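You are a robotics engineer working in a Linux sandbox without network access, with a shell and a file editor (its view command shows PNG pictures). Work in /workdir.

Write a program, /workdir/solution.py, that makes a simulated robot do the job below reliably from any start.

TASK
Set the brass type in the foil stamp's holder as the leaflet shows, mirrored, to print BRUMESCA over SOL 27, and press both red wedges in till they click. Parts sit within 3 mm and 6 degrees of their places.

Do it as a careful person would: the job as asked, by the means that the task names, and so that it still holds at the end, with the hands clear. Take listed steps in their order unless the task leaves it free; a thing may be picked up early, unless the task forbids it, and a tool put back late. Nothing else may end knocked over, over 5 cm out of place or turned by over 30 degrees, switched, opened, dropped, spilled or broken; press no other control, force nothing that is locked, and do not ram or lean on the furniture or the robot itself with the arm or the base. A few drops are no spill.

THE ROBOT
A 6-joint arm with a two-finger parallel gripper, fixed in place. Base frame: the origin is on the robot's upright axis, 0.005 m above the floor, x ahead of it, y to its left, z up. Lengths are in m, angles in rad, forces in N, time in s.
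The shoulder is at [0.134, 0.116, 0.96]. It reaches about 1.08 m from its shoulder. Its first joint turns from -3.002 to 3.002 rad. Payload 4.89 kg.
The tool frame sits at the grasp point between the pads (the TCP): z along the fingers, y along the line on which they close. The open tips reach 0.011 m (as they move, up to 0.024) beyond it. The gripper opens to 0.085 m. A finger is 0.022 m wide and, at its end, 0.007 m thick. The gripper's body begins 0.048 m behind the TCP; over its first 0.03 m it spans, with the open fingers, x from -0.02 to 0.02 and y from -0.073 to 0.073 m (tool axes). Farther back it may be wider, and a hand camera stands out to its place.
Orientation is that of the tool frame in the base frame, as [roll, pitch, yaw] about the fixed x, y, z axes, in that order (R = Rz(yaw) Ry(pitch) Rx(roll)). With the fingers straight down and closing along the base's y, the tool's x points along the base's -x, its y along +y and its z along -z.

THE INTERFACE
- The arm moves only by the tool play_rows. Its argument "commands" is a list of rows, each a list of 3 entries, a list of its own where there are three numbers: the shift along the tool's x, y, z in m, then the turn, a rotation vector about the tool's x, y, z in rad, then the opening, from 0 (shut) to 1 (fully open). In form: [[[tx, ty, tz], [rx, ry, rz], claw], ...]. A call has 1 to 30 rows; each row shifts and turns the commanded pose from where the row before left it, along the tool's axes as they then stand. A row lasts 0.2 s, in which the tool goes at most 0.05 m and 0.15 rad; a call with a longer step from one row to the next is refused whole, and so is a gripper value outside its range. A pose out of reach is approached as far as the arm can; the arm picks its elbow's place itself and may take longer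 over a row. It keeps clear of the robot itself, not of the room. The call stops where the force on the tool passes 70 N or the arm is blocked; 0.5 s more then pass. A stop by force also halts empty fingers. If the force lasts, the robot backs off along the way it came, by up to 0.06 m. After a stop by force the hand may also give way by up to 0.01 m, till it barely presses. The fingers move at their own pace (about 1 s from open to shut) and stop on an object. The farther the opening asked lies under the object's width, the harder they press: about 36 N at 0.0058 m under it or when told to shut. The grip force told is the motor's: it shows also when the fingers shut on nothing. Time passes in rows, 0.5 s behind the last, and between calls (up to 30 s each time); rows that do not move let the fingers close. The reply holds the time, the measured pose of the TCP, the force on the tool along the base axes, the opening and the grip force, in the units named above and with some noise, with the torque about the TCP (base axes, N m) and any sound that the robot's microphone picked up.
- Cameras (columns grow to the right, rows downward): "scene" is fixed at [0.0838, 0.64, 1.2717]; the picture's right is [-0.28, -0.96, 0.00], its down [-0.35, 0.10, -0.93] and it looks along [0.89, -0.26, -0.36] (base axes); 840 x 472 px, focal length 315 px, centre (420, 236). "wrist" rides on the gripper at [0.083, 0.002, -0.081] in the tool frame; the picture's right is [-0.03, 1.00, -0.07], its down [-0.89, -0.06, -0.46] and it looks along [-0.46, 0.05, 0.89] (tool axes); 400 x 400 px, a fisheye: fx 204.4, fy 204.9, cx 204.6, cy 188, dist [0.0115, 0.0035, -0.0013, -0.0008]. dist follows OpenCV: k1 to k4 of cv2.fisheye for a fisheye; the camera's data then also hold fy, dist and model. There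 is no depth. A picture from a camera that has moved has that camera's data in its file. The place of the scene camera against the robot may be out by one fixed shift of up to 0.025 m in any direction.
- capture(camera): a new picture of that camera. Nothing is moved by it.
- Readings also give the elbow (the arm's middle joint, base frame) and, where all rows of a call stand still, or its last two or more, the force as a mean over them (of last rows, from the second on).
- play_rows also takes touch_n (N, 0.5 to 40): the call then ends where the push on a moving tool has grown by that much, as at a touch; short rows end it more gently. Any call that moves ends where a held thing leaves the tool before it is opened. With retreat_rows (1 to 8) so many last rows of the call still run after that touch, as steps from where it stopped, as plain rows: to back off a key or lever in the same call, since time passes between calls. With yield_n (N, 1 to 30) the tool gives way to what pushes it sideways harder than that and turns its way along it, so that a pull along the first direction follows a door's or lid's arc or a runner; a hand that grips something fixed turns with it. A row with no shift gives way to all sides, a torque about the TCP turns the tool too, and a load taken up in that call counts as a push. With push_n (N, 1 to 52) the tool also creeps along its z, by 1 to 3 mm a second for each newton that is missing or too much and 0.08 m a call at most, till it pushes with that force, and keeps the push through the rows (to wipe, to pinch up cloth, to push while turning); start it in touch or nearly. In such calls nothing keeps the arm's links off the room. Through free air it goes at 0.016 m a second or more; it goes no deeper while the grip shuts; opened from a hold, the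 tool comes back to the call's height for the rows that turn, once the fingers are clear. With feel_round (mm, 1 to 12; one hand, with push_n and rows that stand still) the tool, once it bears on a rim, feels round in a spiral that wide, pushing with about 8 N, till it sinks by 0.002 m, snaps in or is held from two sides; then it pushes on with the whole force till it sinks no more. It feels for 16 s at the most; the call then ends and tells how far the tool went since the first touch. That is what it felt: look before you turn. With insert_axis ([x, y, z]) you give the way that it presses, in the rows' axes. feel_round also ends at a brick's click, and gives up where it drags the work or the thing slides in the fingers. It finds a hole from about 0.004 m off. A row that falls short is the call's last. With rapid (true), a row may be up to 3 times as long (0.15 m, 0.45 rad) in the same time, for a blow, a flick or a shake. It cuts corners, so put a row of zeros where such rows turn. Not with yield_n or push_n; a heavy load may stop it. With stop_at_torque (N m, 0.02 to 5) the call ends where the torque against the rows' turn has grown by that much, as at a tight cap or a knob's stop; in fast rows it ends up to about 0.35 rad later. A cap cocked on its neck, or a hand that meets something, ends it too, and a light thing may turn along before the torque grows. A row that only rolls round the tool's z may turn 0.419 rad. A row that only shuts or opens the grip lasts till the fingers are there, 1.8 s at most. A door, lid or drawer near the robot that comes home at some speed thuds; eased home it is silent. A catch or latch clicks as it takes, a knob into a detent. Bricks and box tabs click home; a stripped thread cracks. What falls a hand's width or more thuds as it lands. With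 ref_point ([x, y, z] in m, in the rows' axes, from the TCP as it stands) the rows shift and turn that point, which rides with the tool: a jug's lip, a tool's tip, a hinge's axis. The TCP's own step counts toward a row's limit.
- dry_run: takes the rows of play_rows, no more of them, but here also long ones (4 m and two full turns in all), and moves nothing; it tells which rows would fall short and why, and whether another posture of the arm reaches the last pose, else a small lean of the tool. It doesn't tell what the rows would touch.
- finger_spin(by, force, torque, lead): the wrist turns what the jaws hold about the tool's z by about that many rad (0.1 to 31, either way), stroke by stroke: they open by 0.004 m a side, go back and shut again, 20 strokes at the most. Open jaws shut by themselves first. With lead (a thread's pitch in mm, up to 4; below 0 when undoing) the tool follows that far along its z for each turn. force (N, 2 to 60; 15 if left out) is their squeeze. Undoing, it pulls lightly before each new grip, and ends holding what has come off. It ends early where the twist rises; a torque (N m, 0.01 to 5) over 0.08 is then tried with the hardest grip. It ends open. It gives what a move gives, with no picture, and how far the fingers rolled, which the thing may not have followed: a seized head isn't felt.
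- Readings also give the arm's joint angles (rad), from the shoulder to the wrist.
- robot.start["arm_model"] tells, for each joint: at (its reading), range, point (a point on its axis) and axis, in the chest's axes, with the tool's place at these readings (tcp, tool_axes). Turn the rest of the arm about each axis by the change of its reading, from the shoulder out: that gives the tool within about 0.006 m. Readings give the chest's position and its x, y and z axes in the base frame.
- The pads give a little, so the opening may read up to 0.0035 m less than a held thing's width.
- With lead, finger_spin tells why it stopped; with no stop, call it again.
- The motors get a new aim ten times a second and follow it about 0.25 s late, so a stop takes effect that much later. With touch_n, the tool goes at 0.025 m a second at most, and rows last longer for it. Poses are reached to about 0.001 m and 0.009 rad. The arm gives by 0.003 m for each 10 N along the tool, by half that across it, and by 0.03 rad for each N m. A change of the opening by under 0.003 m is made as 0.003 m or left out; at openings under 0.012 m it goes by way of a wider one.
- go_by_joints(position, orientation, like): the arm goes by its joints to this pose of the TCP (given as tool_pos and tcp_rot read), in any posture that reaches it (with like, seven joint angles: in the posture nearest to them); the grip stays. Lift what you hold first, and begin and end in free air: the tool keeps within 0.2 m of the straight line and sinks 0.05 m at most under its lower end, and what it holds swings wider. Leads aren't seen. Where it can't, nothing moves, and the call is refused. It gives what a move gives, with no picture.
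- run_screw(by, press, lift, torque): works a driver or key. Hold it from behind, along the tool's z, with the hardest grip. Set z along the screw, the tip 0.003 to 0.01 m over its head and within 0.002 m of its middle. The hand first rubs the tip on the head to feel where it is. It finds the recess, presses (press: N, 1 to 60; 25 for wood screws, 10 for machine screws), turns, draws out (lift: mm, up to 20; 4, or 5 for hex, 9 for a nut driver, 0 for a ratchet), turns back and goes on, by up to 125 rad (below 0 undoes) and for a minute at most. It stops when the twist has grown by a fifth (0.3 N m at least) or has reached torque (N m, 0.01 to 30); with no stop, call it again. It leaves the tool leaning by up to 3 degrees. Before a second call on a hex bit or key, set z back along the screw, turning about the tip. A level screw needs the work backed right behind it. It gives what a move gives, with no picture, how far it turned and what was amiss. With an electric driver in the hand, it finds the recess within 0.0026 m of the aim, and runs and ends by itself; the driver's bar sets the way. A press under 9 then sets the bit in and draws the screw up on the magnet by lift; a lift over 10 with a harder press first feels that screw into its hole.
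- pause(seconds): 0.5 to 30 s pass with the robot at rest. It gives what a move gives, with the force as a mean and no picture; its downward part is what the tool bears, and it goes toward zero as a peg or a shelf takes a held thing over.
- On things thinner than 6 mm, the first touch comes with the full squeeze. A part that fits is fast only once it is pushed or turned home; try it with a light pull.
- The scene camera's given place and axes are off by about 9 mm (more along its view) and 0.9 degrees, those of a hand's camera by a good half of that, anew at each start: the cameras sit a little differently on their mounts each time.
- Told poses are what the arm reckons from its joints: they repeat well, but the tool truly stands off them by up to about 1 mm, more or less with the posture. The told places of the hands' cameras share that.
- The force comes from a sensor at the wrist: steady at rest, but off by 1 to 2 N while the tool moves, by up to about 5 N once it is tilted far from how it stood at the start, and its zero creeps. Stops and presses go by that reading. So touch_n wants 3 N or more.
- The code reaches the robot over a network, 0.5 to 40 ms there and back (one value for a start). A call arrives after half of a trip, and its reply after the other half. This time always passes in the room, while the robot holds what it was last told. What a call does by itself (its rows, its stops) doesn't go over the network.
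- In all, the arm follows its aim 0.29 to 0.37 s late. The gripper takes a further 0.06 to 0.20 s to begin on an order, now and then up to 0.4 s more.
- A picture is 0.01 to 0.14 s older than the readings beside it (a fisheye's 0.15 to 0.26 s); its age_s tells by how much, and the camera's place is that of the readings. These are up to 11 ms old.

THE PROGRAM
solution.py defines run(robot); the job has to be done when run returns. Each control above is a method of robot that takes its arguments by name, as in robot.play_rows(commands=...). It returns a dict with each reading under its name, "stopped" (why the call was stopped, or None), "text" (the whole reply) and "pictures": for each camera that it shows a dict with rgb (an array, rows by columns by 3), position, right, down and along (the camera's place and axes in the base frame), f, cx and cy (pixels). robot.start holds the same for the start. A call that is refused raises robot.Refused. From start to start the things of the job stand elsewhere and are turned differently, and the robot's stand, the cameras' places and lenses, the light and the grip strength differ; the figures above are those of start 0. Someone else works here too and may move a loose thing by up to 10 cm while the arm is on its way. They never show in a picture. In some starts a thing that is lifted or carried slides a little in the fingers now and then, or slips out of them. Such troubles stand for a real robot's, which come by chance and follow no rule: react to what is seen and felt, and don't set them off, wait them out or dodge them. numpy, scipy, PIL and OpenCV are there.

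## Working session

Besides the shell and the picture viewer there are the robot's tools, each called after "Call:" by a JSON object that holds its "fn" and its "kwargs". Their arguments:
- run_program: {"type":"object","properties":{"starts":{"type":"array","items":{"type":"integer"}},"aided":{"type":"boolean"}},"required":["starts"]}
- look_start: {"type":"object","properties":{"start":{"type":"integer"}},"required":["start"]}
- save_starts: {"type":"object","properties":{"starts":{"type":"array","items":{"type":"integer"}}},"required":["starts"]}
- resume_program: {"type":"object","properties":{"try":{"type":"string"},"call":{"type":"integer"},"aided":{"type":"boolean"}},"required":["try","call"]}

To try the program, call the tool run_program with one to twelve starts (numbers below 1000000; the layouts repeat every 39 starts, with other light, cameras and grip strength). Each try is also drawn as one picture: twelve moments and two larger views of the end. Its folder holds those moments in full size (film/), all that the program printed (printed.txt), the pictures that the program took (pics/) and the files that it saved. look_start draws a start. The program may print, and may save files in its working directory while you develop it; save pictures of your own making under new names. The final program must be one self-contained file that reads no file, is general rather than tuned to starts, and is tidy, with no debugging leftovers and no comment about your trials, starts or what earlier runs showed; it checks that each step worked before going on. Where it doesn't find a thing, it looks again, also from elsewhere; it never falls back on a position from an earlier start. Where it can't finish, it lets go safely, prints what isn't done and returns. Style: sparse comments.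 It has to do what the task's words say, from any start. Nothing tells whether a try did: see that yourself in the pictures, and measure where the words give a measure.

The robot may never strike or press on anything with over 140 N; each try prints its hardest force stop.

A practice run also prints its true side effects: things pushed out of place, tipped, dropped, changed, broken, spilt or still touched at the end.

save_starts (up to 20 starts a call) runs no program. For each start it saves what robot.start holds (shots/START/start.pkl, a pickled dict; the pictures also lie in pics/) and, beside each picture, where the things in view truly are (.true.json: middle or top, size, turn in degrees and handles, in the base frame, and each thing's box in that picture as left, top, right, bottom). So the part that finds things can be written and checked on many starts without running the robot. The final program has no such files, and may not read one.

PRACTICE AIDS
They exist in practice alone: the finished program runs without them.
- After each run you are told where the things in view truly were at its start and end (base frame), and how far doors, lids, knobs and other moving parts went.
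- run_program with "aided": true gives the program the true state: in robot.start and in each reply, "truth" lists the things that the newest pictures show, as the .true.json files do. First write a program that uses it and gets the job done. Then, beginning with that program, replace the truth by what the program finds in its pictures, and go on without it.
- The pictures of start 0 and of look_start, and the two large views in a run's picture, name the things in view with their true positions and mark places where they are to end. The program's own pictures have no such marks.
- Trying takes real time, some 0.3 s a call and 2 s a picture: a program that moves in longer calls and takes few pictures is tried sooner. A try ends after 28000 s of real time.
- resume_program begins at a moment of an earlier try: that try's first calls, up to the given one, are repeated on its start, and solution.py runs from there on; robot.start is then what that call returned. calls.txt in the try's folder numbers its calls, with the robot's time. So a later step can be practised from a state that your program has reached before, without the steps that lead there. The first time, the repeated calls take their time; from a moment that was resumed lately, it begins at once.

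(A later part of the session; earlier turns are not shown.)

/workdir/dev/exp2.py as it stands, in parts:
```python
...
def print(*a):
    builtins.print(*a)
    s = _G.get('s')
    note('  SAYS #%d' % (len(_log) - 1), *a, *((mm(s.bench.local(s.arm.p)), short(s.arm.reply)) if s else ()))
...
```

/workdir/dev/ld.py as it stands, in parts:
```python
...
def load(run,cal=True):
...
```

```bash
cd /workdir && sed -n 1200,1480p solution.py
```

```text
    return part.sort == sort or (part.sort == SLUG and (sort != BLANK or part.askew))


def toppled(sort, R):
    return sort == SLUG and abs(R[2, 2]) < 0.5


class Searcher:
    """Moves the camera over the bench and works out what lies there."""

    def __init__(self, rig):
        self.rig, self.arm = rig, rig.arm
        self.bench = Bench(rig.arm, rig.holder, rig.leaflet)
        self.held = self.hold = self.held_width = None
        self.barred = []

    def travel(self, p, R, rest=0):
        poses = self.bench.route((p, R), self.held)
        if self.arm.play(poses + poses[-1:] * rest):
            if self.held and not self.holding():
                raise Trouble("it has slipped out of the fingers")
            self.barred.append(p)
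            raise Trouble("the arm was stopped")

    def holding(self):
        return self.held is not None and self.arm.width > max(self.held_width - 0.0055, 0.006)

    def follow_held(self):
        self.held.p, self.held.R = self.arm.p + self.arm.R @ self.hold[0], self.arm.R @ self.hold[1]

    def look(self, p, R):
        self.travel(p, R, rest=2)
        view = self.rig.picture()
        if self.held:
            self.follow_held()
        self.bench.update(view, self.held)
        return view

    def rise(self):
        return self.arm.go(above(self.bench, self.arm.aim_p), step=0.015)

    def viewpoint(self, target, offset, close=False):
        camera, bench = self.rig.camera, self.bench
        self.arm.opening = LOOKING
        clear = camera.clear_of_hand(LOOKING, 0.003)
        around = grid(target, np.eye(3), 3, 3, min(0.022, 0.17 * offset[2])).reshape(-1, 3)
        for eye, R in bench.vantage(target, offset):
            p = eye - R @ camera.place
            if not close:
                p[2] = max(p[2], bench.level + 0.068)
            elif norm((eye - target)[:2]) > 0.005:
                continue
            in_view = map_coordinates(clear, camera.pixels((around - p) @ R).T[::-1], order=0).all()
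            if in_view and all(norm(p - place) > 0.05 for place in self.barred):
                if all(bench.gap(stop, R, LOOKING) > 0.008 for stop in [p] + [above(bench, p)] * close):
                    return p, R
        return None

    def look_at(self, target, offset):
        pose = self.viewpoint(target, offset)
        return pose and self.look(*pose)

    def look_down(self, target, attempt=0):
        return self.look_at(target, turn(2, 2.4 * attempt) @ [0.03 * (attempt > 0), 0, 0.13])

    def survey(self, y, height):
        """Looks along the bench's front, and into the corners on both sides of the leaflet."""
        bench = self.bench
        middle = bench.local(bench.leaflet[:3])[0] / 2
        for place in ((middle + 0.31, y + 0.2), (0.29, y), (0.1, y), (-0.1, y), (-0.3, y), (middle - 0.32, y + 0.2)):
            self.look_at(bench.point(*place, 0.012), bench.axes @ [0, -0.05, height])

    def likeness(self, part, sort):
        """How promising a patch looks as a part of this sort."""
        if part.sort:
            score = 1.0 if may_be(part, sort) else (0.28 - 0.02 * part.moves) * (part.sort in (BLANK, SLUG))
        elif sort == WEDGE:
            score = 0.8
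        else:
            if part.readings is None:
                part.readings = read_face(part.view, part.p + FIELD * UP, shifts=10)
            best = part.readings[0][0]
            score = max([2 * r[0] - best for r in part.readings if r[3] == sort] + [min(1.15 - best, 0.55)])
        return score - 0.1 * norm(self.bench.local(part.p)) - 0.08 * min(part.failures, 6)

    def inspect(self, part):
        """Looks at a part from close by to find its sort and pose."""
        bench, failures = self.bench, part.failures
        part.sort, part.askew, part.failures = None, False, failures + 1
        top = self.look_down(part.p, failures)
        if top is None:
            return
        if part in bench.loose and bench.in_glare(top, part):
            top = self.look_at(part.p, turn(2, heading(self.arm.shoulder - part.p) + failures) @ [0.07, 0, 0.13]) or top
        beside = bench.beside_holder(part.p)
        if beside > 0.005 and not self.read_type(part, top) and part in bench.loose:
            self.read_shape(part, top)
        leaning = part.sort in STROKES and bench.beside_holder(part.p + corners(SLUG) @ part.R.T).min() < -0.003
        if leaning or (part.sort is None and part in bench.loose and (beside < 0.008 + 0.008 * failures or failures > 1)):
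            self.read_askew(part, top)
        if part.sort:
            part.failures = failures
            bench.forget(part, 0.014)
            bench.loose.append(part)

    def read_type(self, part, top):
        if part.colour == "brass":
            face = np.array([*part.p[:2], self.bench.level + rest_height(SLUG, np.eye(3)) + FIELD])
            score, middle, R, sort = read_face(top, face, shifts=10)[0]
            if score > 0.78:
                part.sort, part.p, part.R = sort, middle - FIELD * UP, R
        return part.sort

    def side_views(self, p, yaw):
        """Slanting views from both ends of a heading, the robot's end first."""
        side = turn(2, yaw)[:, 0]
        side = side * np.sign(side @ (self.arm.shoulder - p))
        for offset in (0.12 * side, -0.12 * side, turn(2, 0.6) @ side * 0.1):
            view = self.look_at(p, offset + 0.13 * UP)
            if view is not None:
                yield view

    def read_shape(self, part, top):
        bench, sorts, before = self.bench, [WEDGE] if part.colour == "red" else [BLANK, SLUG], part.R
        p, yaw = square_up(bench.single_out(top, part), sorts[0], np.array([*part.p[:2], bench.level + 0.009]))
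        poses = resting_poses(sorts, p, yaw, bench.level)
        fits = [[fit_solid(top, *pose) for pose in poses]]
        for quarter in (0, np.pi / 2):
            tries = []
            for view in self.side_views(p, yaw + quarter):
                bench.single_out(view, part)
                tries.append([fit_solid(view, *pose) for pose in poses])
                if min(fit[0] for fit in tries[-1]) < 0.5:
                    break
            fits += sorted(tries, key=lambda row: min(fit[0] for fit in row))[:1]
        misfits, middles = (np.array([[fit[k] for fit in row] for row in fits]) for k in (0, 1))
        weights = np.maximum(misfits.min(axis=1), 0.3) ** -2
        scatter = norm(middles - np.average(middles, axis=0, weights=weights), axis=2)
        costs = np.average(misfits + 200 * np.minimum(scatter, 0.004), axis=0, weights=weights)
        order = np.argsort(costs)
        good = [row[order[0]] for row in fits if row[order[0]][0] < 0.65 + 0.1 * (part.failures > 1)]
        if len(good) >= 2 and all(norm(fit[1] - good[0][1]) < 0.005 for fit in good):
            part.sort, (_, part.p, part.R) = poses[order[0]][0], good[0]
        rivals = [fits[0][i] for i in order if toppled(poses[i][0], poses[i][2]) and costs[i] < costs.min() + 0.36]
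        if toppled(part.sort, part.R):
            self.find_face(part, part.p, part.R)
        elif rivals and rivals[0][0] < (1.2 if part.sort else 0.75):
            self.find_face(part, *rivals[0][1:])
        if part.sort == BLANK and self.reversed_blank(part, before):
            part.R = part.R @ turn(0, np.pi)

    def reversed_blank(self, part, before):
        """Whether the blank has its foot, the end with the wider chamfer, where its axes put its head."""
        if part.R[2, 2] < 0.5:
            return before is not None and before[:, 2] @ part.R[:, 2] < -0.5
        disturbed = self.bench.setbacks or part.moves
        pose = self.viewpoint(part.p, 0.085 * UP, close=True) if disturbed else None
        if pose is None:
            return False
        self.travel(above(self.bench, pose[0]), pose[1])
        self.arm.go(*pose, step=0.005, rest=2, touch_n=7)
        view = self.bench.single_out(self.rig.picture(), part)
        self.rise()
        misfit, p, R = fit_solid(view, BLANK, part.p, part.R)
        return misfit < 1 and chamfer_width(view, p, R) > 0.00082 + 0.00002 * part.moves

    def find_face(self, part, p, R):
        """Looks at the ends of what may be a toppled slug: it has its letter at one, and the other is plain."""
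        bench, middle, axis = self.bench, p - 0.00075 * R[:, 2], R[:, 2]
        contrast = {}
        for view in self.side_views(middle, heading(axis)):
            end = int(np.sign((view.eye - middle) @ axis))
            face = grid(middle + end * 0.01125 * axis, R, 9, 11, 0.001)
            sight_lines = bench.local(np.linspace(face, view.eye, 60)).reshape(-1, 3)
            free = view.sample(np.float32(bench.single_out(view, part).free), face)[0].mean()
            if free > 0.9 and bench.holder_distance(sight_lines).min() > 0.001:
                contrast[end] = np.log(view.sample(view.grey, face)[0] + 10).std()
            if len(contrast) == 2 or (toppled(part.sort, part.R) and contrast.get(end, 1) < 0.08):
                break
        if contrast.get(-1, 0.1) > contrast.get(1, 0.1):
            p, R = 2 * middle - p, R @ turn(0, np.pi)
        if toppled(part.sort, part.R) or max(contrast.values(), default=0) > 0.15:
            part.sort, part.p, part.R = SLUG, p, R

    def read_askew(self, part, top):
        """The rough place of a part that lies on or against the holder: where all views leave room for one."""
        bench = self.bench
        groups = [[top]] + [list(islice(self.side_views(part.p, bench.holder[3] + yaw), 2)) for yaw in (0, np.pi / 2)]
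        radius, p = bench.carve(groups, part)
        if radius < 0.004:
            bench.forget(part)
        else:
            part.sort, shape = (WEDGE, WEDGE) if part.colour == "red" else (SLUG, BLANK)
            part.p, part.R, part.askew = p, turn(2, square_up(top, shape, p)[1]), True

    def find(self, sort):
        """The next part to handle for a sort: one of that sort, or a toppled slug that may be."""
        for looks, least, sweep in ((3, 0.45, None), (8, 0.3, (0.04, 0.19)), (12, 0.2, (-0.06, 0.18)), (25, -1, (-0.12, 0.22))):
            if sweep:
                self.survey(*sweep)
            tried = []
            for _ in range(looks):
                parts = [part for part in self.bench.loose if part.colour == colour_of(sort) and part not in tried]
                part = max(parts, key=lambda part: self.likeness(part, sort), default=None)
                if part is None or self.likeness(part, sort) < least:
                    break
                tried.append(part)
                self.inspect(part)
                if may_be(part, sort):
                    return part
                if least < 0.3 and part.sort in (BLANK, SLUG) and part.moves < 3:
                    # The blank and a slug on its face look alike until they are laid over.
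                    part.sort, part.R = SLUG, part.R @ turn(0, np.pi * (part.R[2, 2] > 0.5))
                    part.p[2] = self.bench.level + rest_height(SLUG, part.R)
                    return part
        raise Missing("it is not to be seen")


class Setter(Searcher):
    """Fills the slots in their order and locks each line."""

    def __init__(self, rig):
        super().__init__(rig)
        self.locked = self.clicks_before = self.struggles = 0

    def track(self, view, part, turning=True):
        """Where a part is now, given about where it should be; None if it is not there."""
        if part.sort in STROKES:
            score, middle, _ = fit_face(view, part.sort, part.p + FIELD * part.R[:, 2], part.R)
            if score > 0.7:
                return middle - FIELD * part.R[:, 2]
        else:
            misfit, p, _ = fit_solid(view, part.sort, part.p, part.R, turning)
            if misfit < 0.7:
                return p
        errors, seen = outline_errors(view, part.sort, part.p, part.R)
        return part.p if np.sum(seen & (abs(errors) < 2.5)) >= 0.35 * seen.sum() else None

    def sight(self, part, p, R):
        """Goes above a pose and checks that the part is still there; returns how far off it seems."""
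        view = self.look(above(self.bench, p), R)
        middle = part.p if part.askew else self.track(self.bench.single_out(view, part), part)
        if middle is not None and norm(middle - part.p) < 0.004:
            return middle - part.p
        # Glare can hide a part from this one pose, so a second attempt goes by the closer look alone.
        if not part.failures:
            raise Trouble("it is no longer where it was seen")
        return np.zeros(3)

    def take(self, part, grasp):
        arm = self.arm
        arm.opening = grasp.opening
        goal = grasp.p + 0.5 * self.sight(part, grasp.p, grasp.R) - 0.5 * ROOM * part.askew * UP
        resting = arm.force
        for _ in range(3):
            met = arm.reach(goal, grasp.R, step=0.003, touch_n=6 + 5 * min(part.failures, 2))
            if not met or norm(arm.force - resting) > 3:
                break
        if met:
            if arm.p[2] > goal[2] + 0.004:
                raise Trouble("the fingers met something on the way down")
            arm.shift(0.001 * UP)
        middle, axes = hold_of(part, grasp)
        self.hold = middle + (goal - arm.p) @ grasp.R * [1, 0, 1], axes
        arm.grip(0.0 if grasp.rough else grasp.width - 0.007, rest=1)
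        if arm.width < 0.008 or not (grasp.rough or -0.004 < arm.width - grasp.width < 0.003):
            if part.askew:
                self.bench.missed_at.append(part.p)
            arm.grip(grasp.opening)
            raise Trouble("the fingers did not close on it squarely")
        self.held, self.held_width = part, arm.width
        if self.rise() or not self.holding():
            raise Trouble("it did not lift")

    def release(self, slack):
        self.follow_held()
        self.arm.grip(self.arm.width + slack, rest=1)
        self.held = None
        self.rise()

    def lay_aside(self, R=None):
```

```bash
cd /workdir && sed -n 1480,1731p solution.py
```

```text
    def lay_aside(self, R=None):
        """Stands the held part on a free spot, with the tool tilted like R."""
        arm, bench, part = self.arm, self.bench, self.held
        opening = arm.width + SLACK
        for _ in range(3):
            goal = landing(bench, part, self.hold, levelled(arm.aim_R) if R is None else R, opening, bench.free_spots(part))
            if goal is None:
                break
            p, R = goal
            self.look(above(bench, p), R)
            if bench.gap(p, R, opening, part) > 0:
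                if not arm.reach(p + 0.01 * UP, R, step=0.004, touch_n=6):
                    arm.shift(-0.022 * UP, step=0.0015, touch_n=4)
                self.release(SLACK)
                part.p[2] = bench.level + 0.011
                return
        raise Trouble("there is no room to put it down")

    def holder_in(self, view):
        pose, agreement = fit_holder(view, self.bench.holder, firm=(300, 300, 3e4, 100))
        return pose if agreement > 0.4 and norm(pose[:2] - self.bench.holder[:2]) < 0.004 else self.bench.holder

    def insert(self, place):
        """Lowers the held part into the channel a little short of its place and slides it up to the line."""
        arm, bench, part = self.arm, self.bench, self.held
        along, across = bench.axes.T[:2]
        R = bench.axes @ self.hold[1].T
        run_in = 0.0006 if part.sort == WEDGE else 0.004
        view = self.look(above(bench, bench.point(*place) - run_in * along - R @ self.hold[0]), R)
        p = self.track(view, part, turning=False)
        if p is None or abs((p - part.p) @ along) > 0.0028 or not self.holding():
            raise Trouble("it has slid in the fingers")
        seat = from_frame(self.holder_in(view), place) - R @ self.hold[0] - 0.5 * along * ((p - part.p) @ along)
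        for back, aside in ((0, 0), (0, 0.0009), (0, -0.0009), (0.0015, 0), (0.0015, 0.0018), (0.0015, -0.0018)):
            entry = seat - (run_in + back) * along + aside * across
            arm.reach(entry + 0.012 * UP, R, step=0.004, touch_n=7)
            arm.reach(entry - 0.009 * UP, R, step=0.0016, touch_n=7)
            if arm.p[2] - seat[2] < (0.0045 if part.sort == WEDGE else 0.003):
                break
        else:
            raise Trouble("it does not go into the channel")
        if part.sort != WEDGE:
            arm.shift(0.0012 * UP)
            arm.shift(along * ((seat - arm.p) @ along + 0.0007), step=0.0016, touch_n=4)
        self.release(0.008)

    def sits(self, view, index):
        """Whether a view shows the right part, the right way round, in a slot."""
        sort, place = SLOTS[index]
        holder = self.holder_in(view)
        p, axes = from_frame(holder, place), turn(2, holder[3])
        if sort in STROKES:
            score, middle, R, read = read_face(view, p + FIELD * UP, shifts=5)[0]
            good, middle = score > 0.7 and read == sort, middle - FIELD * UP
        elif index < max(len(self.bench.set) - 1, self.locked):
            return view.sample(view.depths[colour_of(sort)], grid(p + 0.009 * UP, axes, 3, 3, 0.003))[0].mean() > 0
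        else:
            others = [(part.sort, part.p, part.R) for i, part in enumerate(self.bench.set) if i != index]
            view.free = view.clear & ~self.bench.cover(view, others, 3)
            score, middle, R = fit_solid(view, sort, p, axes)
            good = score < 0.9
        facing = R[:, 0] @ axes[:, 0]
        return good and norm(middle - p) < 0.0026 and (abs(facing) if sort in REVERSIBLE else facing) > np.cos(0.1)

    def confirm(self, index):
        views = (self.look_down(self.bench.point(*SLOTS[index][1]), attempt) for attempt in range(3))
        return any(view is not None and self.sits(view, index) for view in views)

    def proofread(self):
        """Checks what is set; in the open line, the parts from the first wrong one on count as loose again."""
        bench = self.bench
        indices = [i for i in range(len(bench.set)) if i < self.locked or SLOTS[i][0] != WEDGE]
        view = self.look_down(np.mean([bench.set[i].p for i in indices], axis=0)) if indices else None
        for index in indices:
            if not (view is not None and self.sits(view, index) or self.confirm(index)):
                if index >= self.locked:
                    self.unset(index)
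                    return False
                # Locked type cannot move, so something lies on it.
                bench.loose += [Part(colour, bench.set[index].p, bench.set[index].view) for colour in ("brass", "red")]
        return True

    def unset(self, index):
        self.bench.loose += self.bench.set[index:]
        del self.bench.set[index:]

    def press(self):
        """Presses the line's wedge with the shut fingers till it clicks."""
        arm, bench = self.arm, self.bench
        head = bench.set[-1].p - SET_BACK * bench.axes[:, 0] + (0.012 + tip_reach(0)) * UP
        R = min((pointing(bench.holder[3] + yaw) for yaw in (0, np.pi)), key=lambda R: abs(arm.posture(head, R)[5]))
        arm.opening = 0.0
        self.travel(above(bench, head), R, rest=4)
        arm.reach(head - 0.008 * UP, R, step=0.002, touch_n=4)
        if abs(arm.p[2] - head[2]) < 0.005:
            for force in (15, 28, 40, 52):
                if arm.clicks == self.clicks_before:
                    arm.play([(arm.aim_p, arm.aim_R)] * 8, push_n=force)
        arm.shift(0.04 * UP, step=0.015)
        self.rise()
        if arm.clicks == self.clicks_before:
            self.unset(len(bench.set) - 1)
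            raise Trouble("it did not click")
        self.locked = len(bench.set)

    def drag(self, part, p, R, way):
        """Draws a part over the bench under the fingertips."""
        arm = self.arm
        arm.opening = 0.0
        self.sight(part, p, R)
        if arm.reach(p - 0.006 * UP, R, step=0.002, touch_n=4) and arm.p[2] < p[2] + 0.005:
            arm.shift(-0.002 * UP, rest=2)
            arm.shift(way, step=0.003, touch_n=12)
            part.p = part.p + (arm.p - p) * [1, 1, 0]
        self.rise()
        self.look_at(part.p - way / 2, way + 0.17 * UP)

    def move(self, part):
        """Stands a part up or takes it to a free spot; one that is hard to grasp is drawn out first."""
        for stretching in (False, True):
            self.arm.stretching = stretching
            plan = plan_move(self.bench, part, ROOM)
            if plan:
                break
        awkward = plan is None or part.failures > 2
        self.struggles += awkward
        pull = plan_drag(self.bench, part) if awkward and not part.askew and self.struggles % 3 else None
        if pull:
            self.drag(part, *pull)
        else:
            plan = plan or plan_move(self.bench, part, -0.004)
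            if plan is None:
                part.moves += 1
                raise Trouble("the hand cannot get at it")
            self.take(part, plan[0])
            self.lay_aside(plan[1])
        part.moves += 1

    def clear_holder(self):
        """Takes one stray part off the holder; False if there is none."""
        bench = self.bench
        strays = [part for part in bench.loose if bench.beside_holder(part.p) < -0.005 and part.failures < 4]
        for part in sorted(strays, key=lambda part: bench.local(part.p)[0]):
            if part in bench.loose:
                self.inspect(part)
            if part in bench.loose and part.askew:
                part.failures += 1
                self.move(part)
                part.failures = 0
                return True
        return False

    def fill_slot(self):
        """Sets the next part, or brings it a step nearer to being set."""
        bench, index = self.bench, len(self.bench.set)
        sort, place = SLOTS[index]
        part = self.find(sort)
        grasp = setting_grasp(bench, part) if part.sort == sort and part.failures < 2 else None
        try:
            self.take(part, grasp) if grasp else self.move(part)
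        except Trouble:
            part.failures += 1
            raise
        part.failures = 0
        if grasp:
            self.clicks_before, self.struggles = self.arm.clicks, 0
            self.insert(place)
            if self.arm.clicks == self.clicks_before and not self.confirm(index):
                raise Trouble("it does not sit in its place")
            part.p, part.R = bench.point(*place), bench.axes
            bench.set.append(part)
            bench.forget(part, 0.014)

    def recover(self):
        """Gets the hand up and empty after a setback."""
        arm, bench = self.arm, self.bench
        if self.held and not self.holding():
            self.follow_held()
            lost, self.held = self.held, None
            bench.forget(lost)
            bench.missed_at.clear()
            if lost.colour == "red":
                # A wedge that has fallen onto a red mark would pass for the mark.
                bench.loose += [Part("red", mark, lost.view) for mark in bench.marks[self.locked > 0:]
                                if norm((mark - lost.p)[:2]) < 0.08]
            self.rise()
            self.look_at(np.array([*lost.p[:2], bench.level]), 0.2 * UP)
        elif arm.p[2] < bench.level + 0.066:
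            self.rise()
        if self.held:
            self.lay_aside()

    def work(self):
        steps, reason, unsettled = Counter(), "it cannot be brought into its place", False
        while self.locked < len(SLOTS):
            index = len(self.bench.set)
            steps[index] += 1
            if steps[index] > 24:
                raise Trouble(reason)
            try:
                if unsettled:
                    self.recover()
                    self.proofread()
                    unsettled = False
                elif index > self.locked and SLOTS[index - 1][0] == WEDGE:
                    if self.proofread():
                        self.press()
                elif not self.clear_holder():
                    self.fill_slot()
            except (Trouble, self.rig.robot.Refused) as trouble:
                reason, unsettled = str(trouble), True
                self.bench.setbacks += 1
                print(f"{SLOTS[min(index, len(SLOTS) - 1)][0]}: {reason}")
                steps[index] += 4 * isinstance(trouble, Missing)

    def final_check(self):
        """Reads both locked lines once more."""
        view = self.look_at(self.bench.point(0, 0, 0.02), 0.14 * UP)
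        wrong = [sort for index, (sort, _) in enumerate(SLOTS)
                 if sort != WEDGE and not (view is not None and self.sits(view, index) or self.confirm(index))]
        if wrong:
            raise Trouble(f"{', '.join(wrong)} cannot be read in the locked lines")

    def put_down(self):
        """Empties the hand on a free spot or, failing that, on whatever is under it."""
        try:
            self.recover()
        except (Trouble, self.rig.robot.Refused):
            if self.holding():
                self.arm.shift((self.bench.level + 0.02 - self.arm.p[2]) * UP, step=0.002, touch_n=4)
                self.release(SLACK)


def run(robot):
    rig, setter = Rig(robot), None
    try:
        views = rig.locate()
        setter = Setter(rig)
        for view in views:
            setter.bench.update(view)
        setter.survey(-0.02, 0.21)
        setter.work()
        setter.final_check()
        print("Both lines are set and locked.")
    except (Trouble, robot.Refused) as trouble:
        done, locked = (len(setter.bench.set), setter.locked) if setter else (0, 0)
        print(f"Not done: {trouble}.")
        print("Still to set:", ", ".join(sort for sort, _ in SLOTS[done:]) or "nothing")
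        print("Wedges still to press:", sum(sort == WEDGE for sort, _ in SLOTS[locked:]))
        if setter:
            setter.put_down()
    rig.arm.shift(0.08 * UP, rest=1)
```

Call:
{"fn": "resume_program", "kwargs": {"try": "050_start133", "call": 122}}

```text
start 133: the program ran to its end; ended at 1826 s after 827 calls; force stops 0; side effects: none; picture: runs/053_start133/film.png
truly, at the start (base frame, m): letter b slug middle [0.781, 0.672, 0.744], turned -121.0 degrees; letter r slug middle [0.583, 0.424, 0.744], turned -49.0 degrees; letter u slug middle [0.442, 0.455, 0.744], turned 102.0 degrees; letter m slug middle [0.633, 0.377, 0.744], turned -60.0 degrees; letter e slug middle [0.497, 0.603, 0.744], turned 168.0 degrees; letter s slug middle [0.421, 0.413, 0.744], turned 109.0 degrees; letter c slug middle [0.52, 0.447, 0.744], turned 109.0 degrees; letter a slug middle [0.312, 0.501, 0.744], turned 53.0 degrees; letter s slug middle [0.74, 0.455, 0.744], turned -2.0 degrees; letter o slug middle [0.25, 0.56, 0.744], turned -117.0 degrees; letter l slug middle [0.546, 0.389, 0.744], turned -2.0 degrees; blank slug middle [0.558, 0.595, 0.741], turned 116.0 degrees; figure two slug middle [0.274, 0.406, 0.744], turned 43.0 degrees; figure seven slug middle [0.686, 0.584, 0.744], turned 98.0 degrees; locking wedge middle [0.197, 0.474, 0.74], turned 163.0 degrees; locking wedge middle [0.208, 0.615, 0.74], turned 76.0 degrees
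truly, at the end (base frame, m): letter b slug middle [0.493, 0.569, 0.756], turned -8.0 degrees; letter r slug middle [0.477, 0.571, 0.756], turned -8.0 degrees; letter u slug middle [0.461, 0.574, 0.756], turned -8.0 degrees; letter m slug middle [0.445, 0.575, 0.756], turned -8.0 degrees; letter e slug middle [0.429, 0.578, 0.756], turned -8.0 degrees; letter s slug middle [0.413, 0.58, 0.756], turned 172.0 degrees; letter c slug middle [0.397, 0.583, 0.756], turned -8.0 degrees; letter a slug middle [0.38, 0.585, 0.756], turned -8.0 degrees; letter s slug middle [0.47, 0.518, 0.756], turned 172.0 degrees; letter o slug middle [0.454, 0.52, 0.756], turned -8.0 degrees; letter l slug middle [0.438, 0.523, 0.756], turned -8.0 degrees; blank slug middle [0.422, 0.525, 0.753], turned 172.0 degrees; figure two slug middle [0.405, 0.527, 0.756], turned -8.0 degrees; figure seven slug middle [0.389, 0.529, 0.756], turned -8.0 degrees; locking wedge middle [0.373, 0.531, 0.755], turned -7.0 degrees; locking wedge middle [0.364, 0.587, 0.755], turned -8.0 degrees
B: it is no longer where it was seen
Both lines are set and locked.
```

```bash
cd /workdir
grep -nE "open\(|pickle|truth|np\.load|imread|imwrite" solution.py; python3 -m pyflakes solution.py 2>&1 | head; grep -n "#" solution.py | cut -c1-170
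```

```text
python3.13: No module named pyflakes
331:# The holder's frame: on the bench under its middle, x away from the wedges, y towards the long channel.
338:# The leaflet's frame: on the bench in the middle of its front edge. The drawings' corners are in mm on its face.
503:# Strokes in mm as they print; the faces carry them mirrored. P and 4 are the spare sorts.
608:# A part's frame: at its middle, x along the line of type, y towards the letter's top, z out of the face or head.
776:# In the holder's frame: the heated last, its control, its leads, all that stands behind and left of the bench; then its top.
994:        # The air above set type looks filled from all sides, so it counts less, as do places where the fingers found nothing.
998:        # Of several parts in a row, the one at the line's open end comes first.
1148:                # A part left lying is easiest to stand up with its head towards the robot.
1411:                    # The blank and a slug on its face look alike until they are laid over.
1444:        # Glare can hide a part from this one pose, so a second attempt goes by the closer look alone.
1558:                # Locked type cannot move, so something lies on it.
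1662:                # A wedge that has fallen onto a red mark would pass for the mark.
```

Call:
{"fn": "run_program", "kwargs": {"starts": [135,136,137,138,139]}}

```text
start 135: the program ran to its end; ended at 822 s after 430 calls; force stops 0; side effects: none; picture: runs/054_start135/film.png
truly, at the start (base frame, m): letter b slug middle [0.434, 0.604, 0.743], turned 28.0 degrees; letter r slug middle [0.122, 0.589, 0.743], turned 92.0 degrees; letter u slug middle [0.239, 0.569, 0.743], turned -46.0 degrees; letter m slug middle [0.594, 0.68, 0.743], turned 58.0 degrees; letter e slug middle [0.756, 0.794, 0.743], turned -114.0 degrees; letter s slug middle [0.51, 0.601, 0.743], turned 105.0 degrees; letter c slug middle [0.56, 0.6, 0.743], turned 43.0 degrees; letter a slug middle [0.03, 0.77, 0.743], turned 128.0 degrees; letter s slug middle [0.01, 0.646, 0.743], turned 162.0 degrees; letter o slug middle [0.34, 0.747, 0.743], turned -3.0 degrees; letter l slug middle [0.401, 0.547, 0.743], turned 41.0 degrees; blank slug middle [0.707, 0.725, 0.74], turned 36.0 degrees; figure two slug middle [0.309, 0.522, 0.743], turned -161.0 degrees; figure seven slug middle [0.228, 0.75, 0.743], turned -138.0 degrees; locking wedge middle [0.531, 0.819, 0.739], turned -132.0 degrees; locking wedge middle [0.24, 0.493, 0.739], turned -79.0 degrees
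truly, at the end (base frame, m): letter b slug middle [0.45, 0.707, 0.755], turned 2.0 degrees; letter r slug middle [0.434, 0.706, 0.755], turned 2.0 degrees; letter u slug middle [0.418, 0.706, 0.755], turned 2.0 degrees; letter m slug middle [0.402, 0.705, 0.755], turned 2.0 degrees; letter e slug middle [0.386, 0.704, 0.755], turned 2.0 degrees; letter s slug middle [0.369, 0.704, 0.755], turned -178.0 degrees; letter c slug middle [0.353, 0.703, 0.755], turned 2.0 degrees; letter a slug middle [0.336, 0.702, 0.755], turned 2.0 degrees; letter s slug middle [0.436, 0.652, 0.755], turned -178.0 degrees; letter o slug middle [0.42, 0.651, 0.755], turned -178.0 degrees; letter l slug middle [0.404, 0.651, 0.755], turned 2.0 degrees; blank slug middle [0.388, 0.651, 0.752], turned -178.0 degrees; figure two slug middle [0.372, 0.649, 0.755], turned 2.0 degrees; figure seven slug middle [0.354, 0.649, 0.755], turned 2.0 degrees; locking wedge middle [0.32, 0.701, 0.754], turned 2.0 degrees; locking wedge middle [0.338, 0.648, 0.754], turned 3.0 degrees
Both lines are set and locked.

start 136: the program ran to its end; ended at 725 s after 392 calls; force stops 0; side effects: none; picture: runs/054_start136/film.png
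truly, at the start (base frame, m): letter b slug middle [0.792, 0.155, 0.76], turned 163.0 degrees; letter r slug middle [0.821, 0.241, 0.76], turned -14.0 degrees; letter u slug middle [0.737, 0.359, 0.76], turned 129.0 degrees; letter m slug middle [0.377, 0.483, 0.76], turned -161.0 degrees; letter e slug middle [0.624, 0.222, 0.76], turned -116.0 degrees; letter s slug middle [0.506, 0.55, 0.76], turned 70.0 degrees; letter c slug middle [0.227, 0.502, 0.76], turned -167.0 degrees; letter a slug middle [0.683, 0.238, 0.76], turned 27.0 degrees; letter s slug middle [0.312, 0.377, 0.76], turned -29.0 degrees; letter o slug middle [0.501, 0.248, 0.76], turned 176.0 degrees; letter l slug middle [0.444, 0.366, 0.76], turned -150.0 degrees; blank slug middle [0.548, 0.272, 0.757], turned 96.0 degrees; figure two slug middle [0.653, 0.269, 0.76], turned 97.0 degrees; figure seven slug middle [0.209, 0.466, 0.76], turned 72.0 degrees; locking wedge middle [0.311, 0.566, 0.756], turned -136.0 degrees; locking wedge middle [0.694, 0.396, 0.756], turned -5.0 degrees
truly, at the end (base frame, m): letter b slug middle [0.658, 0.374, 0.772], turned -35.0 degrees; letter r slug middle [0.646, 0.383, 0.772], turned -35.0 degrees; letter u slug middle [0.632, 0.393, 0.772], turned -35.0 degrees; letter m slug middle [0.619, 0.402, 0.772], turned -35.0 degrees; letter e slug middle [0.606, 0.411, 0.772], turned -35.0 degrees; letter s slug middle [0.614, 0.339, 0.772], turned 145.0 degrees; letter c slug middle [0.58, 0.43, 0.772], turned -35.0 degrees; letter a slug middle [0.565, 0.44, 0.772], turned -35.0 degrees; letter s slug middle [0.593, 0.42, 0.772], turned 145.0 degrees; letter o slug middle [0.601, 0.348, 0.772], turned -35.0 degrees; letter l slug middle [0.588, 0.358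, 0.772], turned -35.0 degrees; blank slug middle [0.574, 0.367, 0.769], turned 145.0 degrees; figure two slug middle [0.562, 0.376, 0.772], turned -35.0 degrees; figure seven slug middle [0.548, 0.387, 0.772], turned -35.0 degrees; locking wedge middle [0.534, 0.396, 0.771], turned -35.0 degrees; locking wedge middle [0.552, 0.449, 0.771], turned -35.0 degrees
Both lines are set and locked.

start 137: the program ran to its end; ended at 747 s after 405 calls; force stops 0; side effects: none; picture: runs/054_start137/film.png
truly, at the start (base frame, m): letter b slug middle [0.745, -0.265, 0.755], turned -69.0 degrees; letter r slug middle [0.737, -0.18, 0.755], turned -57.0 degrees; letter u slug middle [0.643, 0.043, 0.755], turned 112.0 degrees; letter m slug middle [0.899, -0.244, 0.755], turned -15.0 degrees; letter e slug middle [0.731, 0.068, 0.755], turned 97.0 degrees; letter s slug middle [0.819, -0.243, 0.755], turned -63.0 degrees; letter c slug middle [0.641, -0.101, 0.755], turned -58.0 degrees; letter a slug middle [0.713, -0.311, 0.755], turned 128.0 degrees; letter s slug middle [0.748, -0.116, 0.755], turned 99.0 degrees; letter l slug middle [0.884, -0.014, 0.755], turned -47.0 degrees; blank slug middle [0.78, -0.303, 0.752], turned 120.0 degrees; figure two slug middle [0.667, 0.248, 0.755], turned -76.0 degrees; figure seven slug middle [0.753, 0.251, 0.755], turned 116.0 degrees; locking wedge middle [0.811, 0.128, 0.751], turned 112.0 degrees; locking wedge middle [0.686, -0.117, 0.751], turned -173.0 degrees
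truly, at the end (base frame, m): letter b slug middle [0.87, -0.163, 0.767], turned -76.0 degrees; letter r slug middle [0.866, -0.147, 0.767], turned -76.0 degrees; letter u slug middle [0.863, -0.132, 0.767], turned -76.0 degrees; letter m slug middle [0.859, -0.116, 0.767], turned -76.0 degrees; letter e slug middle [0.855, -0.099, 0.767], turned -76.0 degrees; letter s slug middle [0.814, -0.16, 0.767], turned 104.0 degrees; letter c slug middle [0.848, -0.068, 0.767], turned -76.0 degrees; letter a slug middle [0.844, -0.053, 0.767], turned -76.0 degrees; letter s slug middle [0.851, -0.084, 0.767], turned -76.0 degrees; letter o slug middle [0.81, -0.144, 0.767], turned 104.0 degrees; letter l slug middle [0.807, -0.129, 0.767], turned -76.0 degrees; blank slug middle [0.803, -0.113, 0.764], turned -77.0 degrees; figure two slug middle [0.798, -0.097, 0.767], turned -77.0 degrees; figure seven slug middle [0.795, -0.081, 0.767], turned -76.0 degrees; locking wedge middle [0.791, -0.065, 0.765], turned -76.0 degrees; locking wedge middle [0.84, -0.036, 0.765], turned -77.0 degrees
R: it did not lift
wedge: it has slipped out of the fingers
Both lines are set and locked.

start 138: the program ran to its end; ended at 737 s after 385 calls; force stops 0; side effects: none; picture: runs/054_start138/film.png
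truly, at the start (base frame, m): letter b slug middle [0.301, 0.777, 0.744], turned -86.0 degrees; letter r slug middle [0.445, 0.589, 0.744], turned -75.0 degrees; letter u slug middle [0.632, 0.786, 0.744], turned -177.0 degrees; letter m slug middle [0.705, 0.619, 0.744], turned 107.0 degrees; letter e slug middle [0.355, 0.783, 0.744], turned 69.0 degrees; letter s slug middle [0.553, 0.538, 0.744], turned -26.0 degrees; letter c slug middle [0.074, 0.558, 0.744], turned -153.0 degrees; letter a slug middle [0.018, 0.573, 0.744], turned -57.0 degrees; letter s slug middle [0.342, 0.583, 0.744], turned 47.0 degrees; letter o slug middle [0.123, 0.71, 0.744], turned -170.0 degrees; letter l slug middle [0.521, 0.753, 0.744], turned 166.0 degrees; blank slug middle [0.234, 0.531, 0.741], turned 158.0 degrees; figure two slug middle [0.288, 0.581, 0.744], turned 45.0 degrees; figure seven slug middle [0.181, 0.672, 0.744], turned -130.0 degrees; locking wedge middle [0.574, 0.657, 0.74], turned 7.0 degrees; locking wedge middle [0.066, 0.716, 0.74], turned -62.0 degrees
truly, at the end (base frame, m): letter b slug middle [0.449, 0.727, 0.756], turned 3.0 degrees; letter r slug middle [0.433, 0.726, 0.756], turned 3.0 degrees; letter u slug middle [0.417, 0.726, 0.756], turned 3.0 degrees; letter m slug middle [0.401, 0.725, 0.756], turned 2.0 degrees; letter e slug middle [0.385, 0.723, 0.756], turned 3.0 degrees; letter s slug middle [0.435, 0.672, 0.756], turned -177.0 degrees; letter c slug middle [0.351, 0.722, 0.756], turned 3.0 degrees; letter a slug middle [0.335, 0.722, 0.756], turned 3.0 degrees; letter s slug middle [0.368, 0.723, 0.756], turned -177.0 degrees; letter o slug middle [0.419, 0.671, 0.756], turned 3.0 degrees; letter l slug middle [0.403,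 0.67, 0.756], turned 3.0 degrees; blank slug middle [0.387, 0.669, 0.753], turned 3.0 degrees; figure two slug middle [0.37, 0.669, 0.756], turned 3.0 degrees; figure seven slug middle [0.354, 0.668, 0.756], turned 3.0 degrees; locking wedge middle [0.319, 0.721, 0.755], turned 3.0 degrees; locking wedge middle [0.337, 0.668, 0.755], turned 3.0 degrees
Both lines are set and locked.

start 139: the program ran to its end; ended at 1061 s after 565 calls; force stops 0; side effects: none; picture: runs/054_start139/film.png
truly, at the start (base frame, m): letter b slug middle [0.208, 0.436, 0.751], turned 169.0 degrees; letter r slug middle [0.383, 0.453, 0.751], turned -171.0 degrees; letter u slug middle [0.504, 0.599, 0.751], turned -142.0 degrees; letter m slug middle [0.481, 0.662, 0.751], turned -22.0 degrees; letter e slug middle [0.437, 0.556, 0.751], turned 153.0 degrees; letter s slug middle [0.047, 0.503, 0.751], turned 173.0 degrees; letter c slug middle [0.567, 0.519, 0.751], turned -7.0 degrees; letter a slug middle [0.027, 0.634, 0.751], turned 90.0 degrees; letter s slug middle [0.398, 0.686, 0.751], turned 70.0 degrees; letter o slug middle [0.162, 0.59, 0.751], turned 50.0 degrees; letter l slug middle [0.624, 0.736, 0.751], turned -150.0 degrees; blank slug middle [0.299, 0.68, 0.748], turned -128.0 degrees; figure two slug middle [0.46, 0.471, 0.751], turned -38.0 degrees; figure seven slug middle [0.114, 0.598, 0.751], turned 65.0 degrees; locking wedge middle [0.247, 0.48, 0.747], turned 55.0 degrees; locking wedge middle [0.18, 0.497, 0.747], turned 68.0 degrees
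truly, at the end (base frame, m): letter b slug middle [0.392, 0.628, 0.763], turned -2.0 degrees; letter r slug middle [0.376, 0.629, 0.763], turned -2.0 degrees; letter u slug middle [0.36, 0.63, 0.763], turned -2.0 degrees; letter m slug middle [0.344, 0.631, 0.763], turned -2.0 degrees; letter e slug middle [0.328, 0.632, 0.763], turned -3.0 degrees; letter s slug middle [0.374, 0.575, 0.763], turned -2.0 degrees; letter c slug middle [0.295, 0.633, 0.763], turned -2.0 degrees; letter a slug middle [0.279, 0.634, 0.763], turned -2.0 degrees; letter s slug middle [0.311, 0.632, 0.763], turned 178.0 degrees; letter o slug middle [0.358, 0.576, 0.763], turned 178.0 degrees; letter l slug middle [0.342, 0.577, 0.763], turned -2.0 degrees; blank slug middle [0.326, 0.577, 0.76], turned -2.0 degrees; figure two slug middle [0.309, 0.578, 0.763], turned -2.0 degrees; figure seven slug middle [0.293, 0.579, 0.763], turned -2.0 degrees; locking wedge middle [0.262, 0.634, 0.761], turned 177.0 degrees; locking wedge middle [0.276, 0.58, 0.761], turned 178.0 degrees
M: it has slipped out of the fingers
M: it has slipped out of the fingers
M: it did not lift
O: it has slipped out of the fingers
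2: it did not lift
Both lines are set and locked.
```

```bash
cd /workdir && grep -n "REVERSIBLE" solution.py; sed -n 600,698p solution.py
```

```text
610:REVERSIBLE = ("S", "O", BLANK, WEDGE)
1062:    for flip, side, height in product((0, np.pi) if part.sort in REVERSIBLE else (0,), (0, np.pi),
1542:        return good and norm(middle - p) < 0.0026 and (abs(facing) if sort in REVERSIBLE else facing) > np.cos(0.1)
    peaks = scores.max(axis=2)
    peaks[(peaks < np.roll(peaks, 1, axis=1)) | (peaks < np.roll(peaks, -1, axis=1))] = 0
    middles, sorts = points[half:-half, half:-half].reshape(-1, 3), list(STROKES)
    readings = [(*fit_face(view, sorts[i], middles[scores[i, j].argmax()], axes @ turn(2, yaws[j])), sorts[i])
                for i, j in zip(*np.unravel_index(np.argsort(-peaks, axis=None)[:4], peaks.shape))]
    return sorted(readings, key=lambda r: -r[0])


# A part's frame: at its middle, x along the line of type, y towards the letter's top, z out of the face or head.
BLANK, WEDGE, SLUG = "blank", "wedge", "slug"
REVERSIBLE = ("S", "O", BLANK, WEDGE)
FIELD = 0.0105


def colour_of(sort):
    return "red" if sort == WEDGE else "brass"


@lru_cache(maxsize=None)
def corners(sort):
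    profile = {WEDGE: [(0.008, 0.0105), (0.008, -0.002), (0.004, -0.0105)],
               BLANK: [(0.008, 0.009), (0.008, -0.009)]}.get(sort, [(0.008, FIELD), (0.008, -0.012)])
    return np.array([(side * x, y, z) for x, z in profile for side in (-1, 1) for y in (-0.01, 0.01)])


def rest_height(sort, R):
    depths = -corners(sort) @ R[2]
    return (depths if sort == WEDGE else abs(depths)).max()


def attitudes(sort):
    if sort == WEDGE:
        return [turn(1, np.pi / 2 - 0.1), np.eye(3), turn(0, np.pi / 2), turn(0, np.pi)]
    return [turn(0, np.pi * (sort == SLUG)), turn(1, np.pi / 2), turn(0, np.pi / 2)]


def outline(view, sort, p, R):
    uv = view.pixels(p + corners(sort) @ R.T)
    middle = uv.mean(axis=0)
    a = uv[cv2.convexHull(uv.astype(np.float32), returnPoints=False).ravel()] - middle
    normals = (np.roll(a, -1, axis=0) - a)[:, ::-1] * [1, -1]
    angles = np.linspace(0, 2 * np.pi, 48, endpoint=False)
    spokes = np.column_stack([np.cos(angles), np.sin(angles)])
    return middle + spokes / (spokes @ normals.T / (np.sum(normals * a, axis=1) + 1e-12)).max(axis=1)[:, None]


def outline_errors(view, sort, p, R):
    """How far inside its colour's patch each point of a part's outline lies, in pixels, and which can be judged."""
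    at = outline(view, sort, p, R).T[::-1]
    return map_coordinates(view.depths[colour_of(sort)], at, order=1), map_coordinates(view.free, at, order=0)


def fit_solid(view, sort, p, R, turning=True):
    """Slides and turns a part onto its outline: misfit in pixels, middle and axes."""
    seen = outline_errors(view, sort, p, R)[1]
    if seen.sum() < 14:
        return 2.5, p, R

    def posed(x):
        return p + [x[0], x[1], 0], turn(2, 100 * x[2] * turning) @ R

    def residual(x):
        return outline_errors(view, sort, *posed(x))[0][seen] - 150 * x[3]

    x = np.zeros(4)
    for scale, rounds in ((3.0, 3), (0.7, 2)):
        x = solve(residual, x, scale, (x * [1, 1, 1, 0], np.full(4, 1000.0)), rounds, 1e-4)
    return (float(np.mean(np.minimum(abs(residual(x)), 2.5))), *posed(x))


def square_up(view, sort, near):
    """A part's middle, and the heading of one of its sides."""
    fits = [fit_solid(view, sort, near, turn(2, yaw) @ attitudes(sort)[0]) for yaw in np.arange(6) * np.pi / 6]
    _, p, R = min(fits, key=lambda fit: fit[0])
    return p, heading(R[:, 1])


def resting_poses(sorts, p, yaw, ground):
    return [(sort, np.array([p[0], p[1], ground + rest_height(sort, R)]), turn(2, yaw + quarter * np.pi / 2) @ R)
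            for sort in sorts for R in attitudes(sort) for quarter in range(4 if sort == WEDGE else 2)]


def chamfer_width(view, p, R):
    """How far in from its sides the top of a standing blank is shaded unlike its middle."""
    inward, shade = np.linspace(0.003, -0.0018, 49), 0
    for quarter, half in enumerate((0.008, 0.01) * 2):
        axes = R @ turn(2, quarter * np.pi / 2)
        strip = grid(p + axes @ [half - inward.mean(), 0, 0.0085], axes * [1, 3, 1], len(inward), 41, 0.0001)
        colours = view.sample(view.rgb, strip)[0].mean(axis=0)
        brass_and_bench = np.column_stack([colours[:8].mean(axis=0), colours[-6:].mean(axis=0)])
        shade += abs(1 - np.linalg.lstsq(brass_and_bench, colours[8:36].T, rcond=None)[0].sum(axis=0))
    return np.interp(shade.max() / 2, np.maximum.accumulate(shade), inward[8:36])


BENCH_GUESS = 0.74


class Rig:
    """The arm with its hand camera, and the holder as they have found it."""
```

View /workdir/runs/054_start139/film.png

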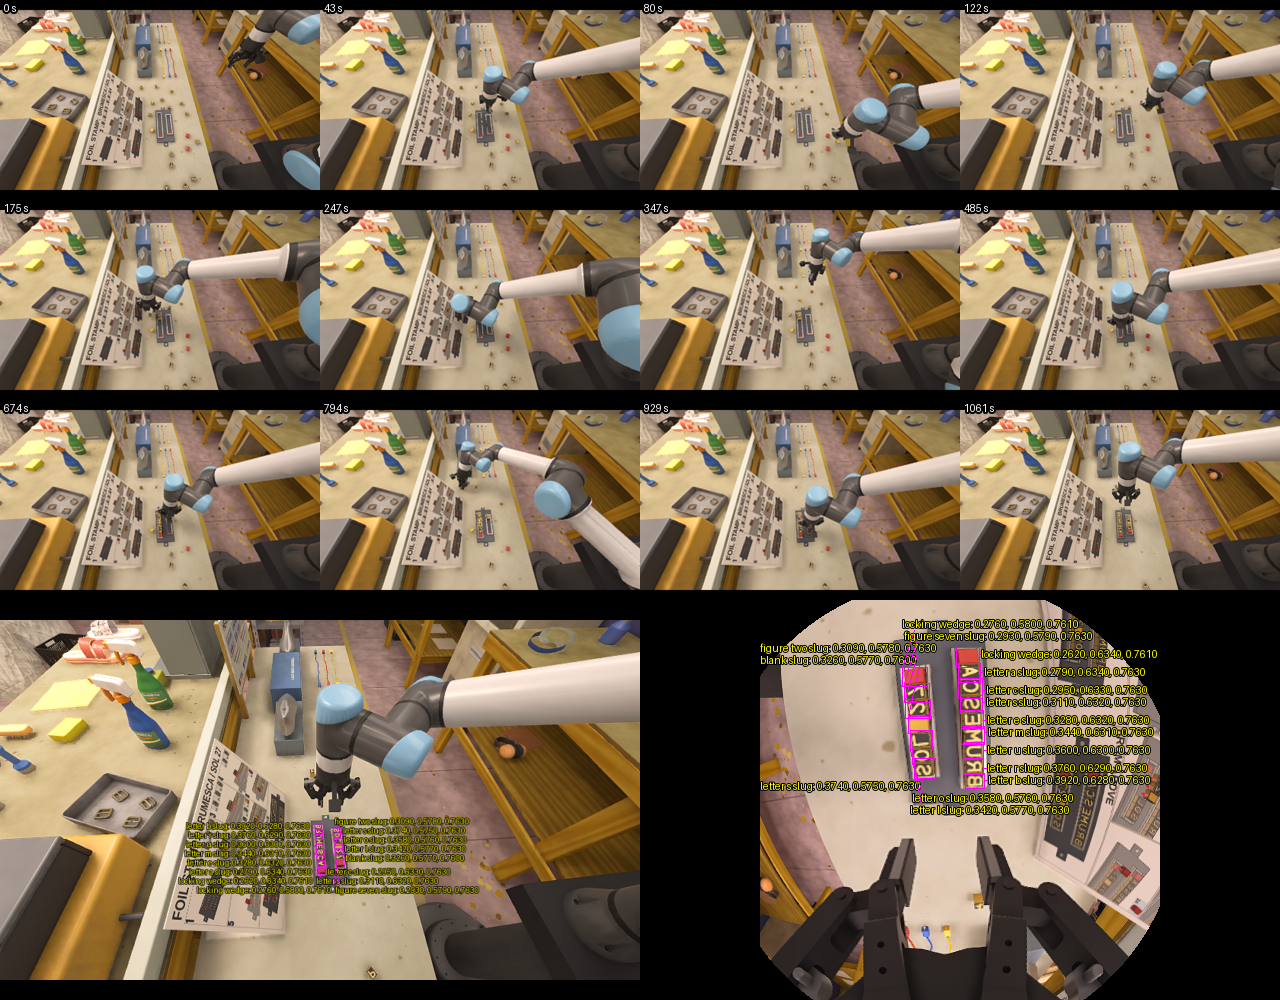

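```bash
cd /workdir && ls view | head -100 | tr '\n' ' '; echo; ls shots | head -50 | tr '\n' ' '; echo; python3 - <<'P'
import json,glob
f=sorted(glob.glob('shots/0/pics/*.true.json'))
print(f)
d=json.load(open(f[0]))
s=json.dumps(d)
print(len(s)); print(s[:1500])
P
```

```text
a.png b.png m0.png m1.png z0.png 
0 1 10 11 114 12 13 133 14 15 16 17 18 19 2 20 21 22 23 24 25 26 27 28 29 3 30 31 32 33 34 35 36 37 38 4 48 5 6 7 8 87 9 
['shots/0/pics/000_scene.true.json', 'shots/0/pics/000_wrist.true.json']
2819
{"time_s": 0.0, "things": [{"name": "letter b slug", "centre": [0.659, 0.498, 0.747], "size": [0.016, 0.02, 0.024], "yaw": -79.0, "tilt": 0, "foot_top_z": [0.735, 0.759], "box": [405, 348, 415, 362]}, {"name": "letter r slug", "centre": [0.779, 0.152, 0.747], "size": [0.016, 0.02, 0.024], "yaw": 126.0, "tilt": 0, "foot_top_z": [0.735, 0.759], "box": [508, 298, 517, 308]}, {"name": "letter u slug", "centre": [0.925, 0.108, 0.747], "size": [0.016, 0.02, 0.024], "yaw": 38.0, "tilt": 0, "foot_top_z": [0.735, 0.759], "box": [497, 274, 504, 283]}, {"name": "letter m slug", "centre": [0.583, 0.739, 0.747], "size": [0.016, 0.02, 0.024], "yaw": 81.0, "tilt": 0, "foot_top_z": [0.735, 0.759], "box": [293, 398, 305, 416]}, {"name": "letter e slug", "centre": [0.707, 0.324, 0.747], "size": [0.016, 0.02, 0.024], "yaw": -140.0, "tilt": 0, "foot_top_z": [0.735, 0.759], "box": [465, 322, 474, 335]}, {"name": "letter s slug", "centre": [0.556, 0.578, 0.747], "size": [0.016, 0.02, 0.024], "yaw": 165.0, "tilt": 0, "foot_top_z": [0.735, 0.759], "box": [379, 391, 390, 406]}, {"name": "letter c slug", "centre": [0.786, 0.468, 0.747], "size": [0.016, 0.02, 0.024], "yaw": 113.0, "tilt": 0, "foot_top_z": [0.735, 0.759], "box": [404, 315, 414, 326]}, {"name": "letter a slug", "centre": [0.735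, 0.193, 0.747], "size": [0.016, 0.02, 0.024], "yaw": -157.0, "tilt": 0, "foot_top_z": [0.735, 0.759], "box": [504, 308, 513, 319]}, {"name": "letter s slug", "centre": [1.069, 0.314, 0.747], "size": [0.016, 0.02, 
```

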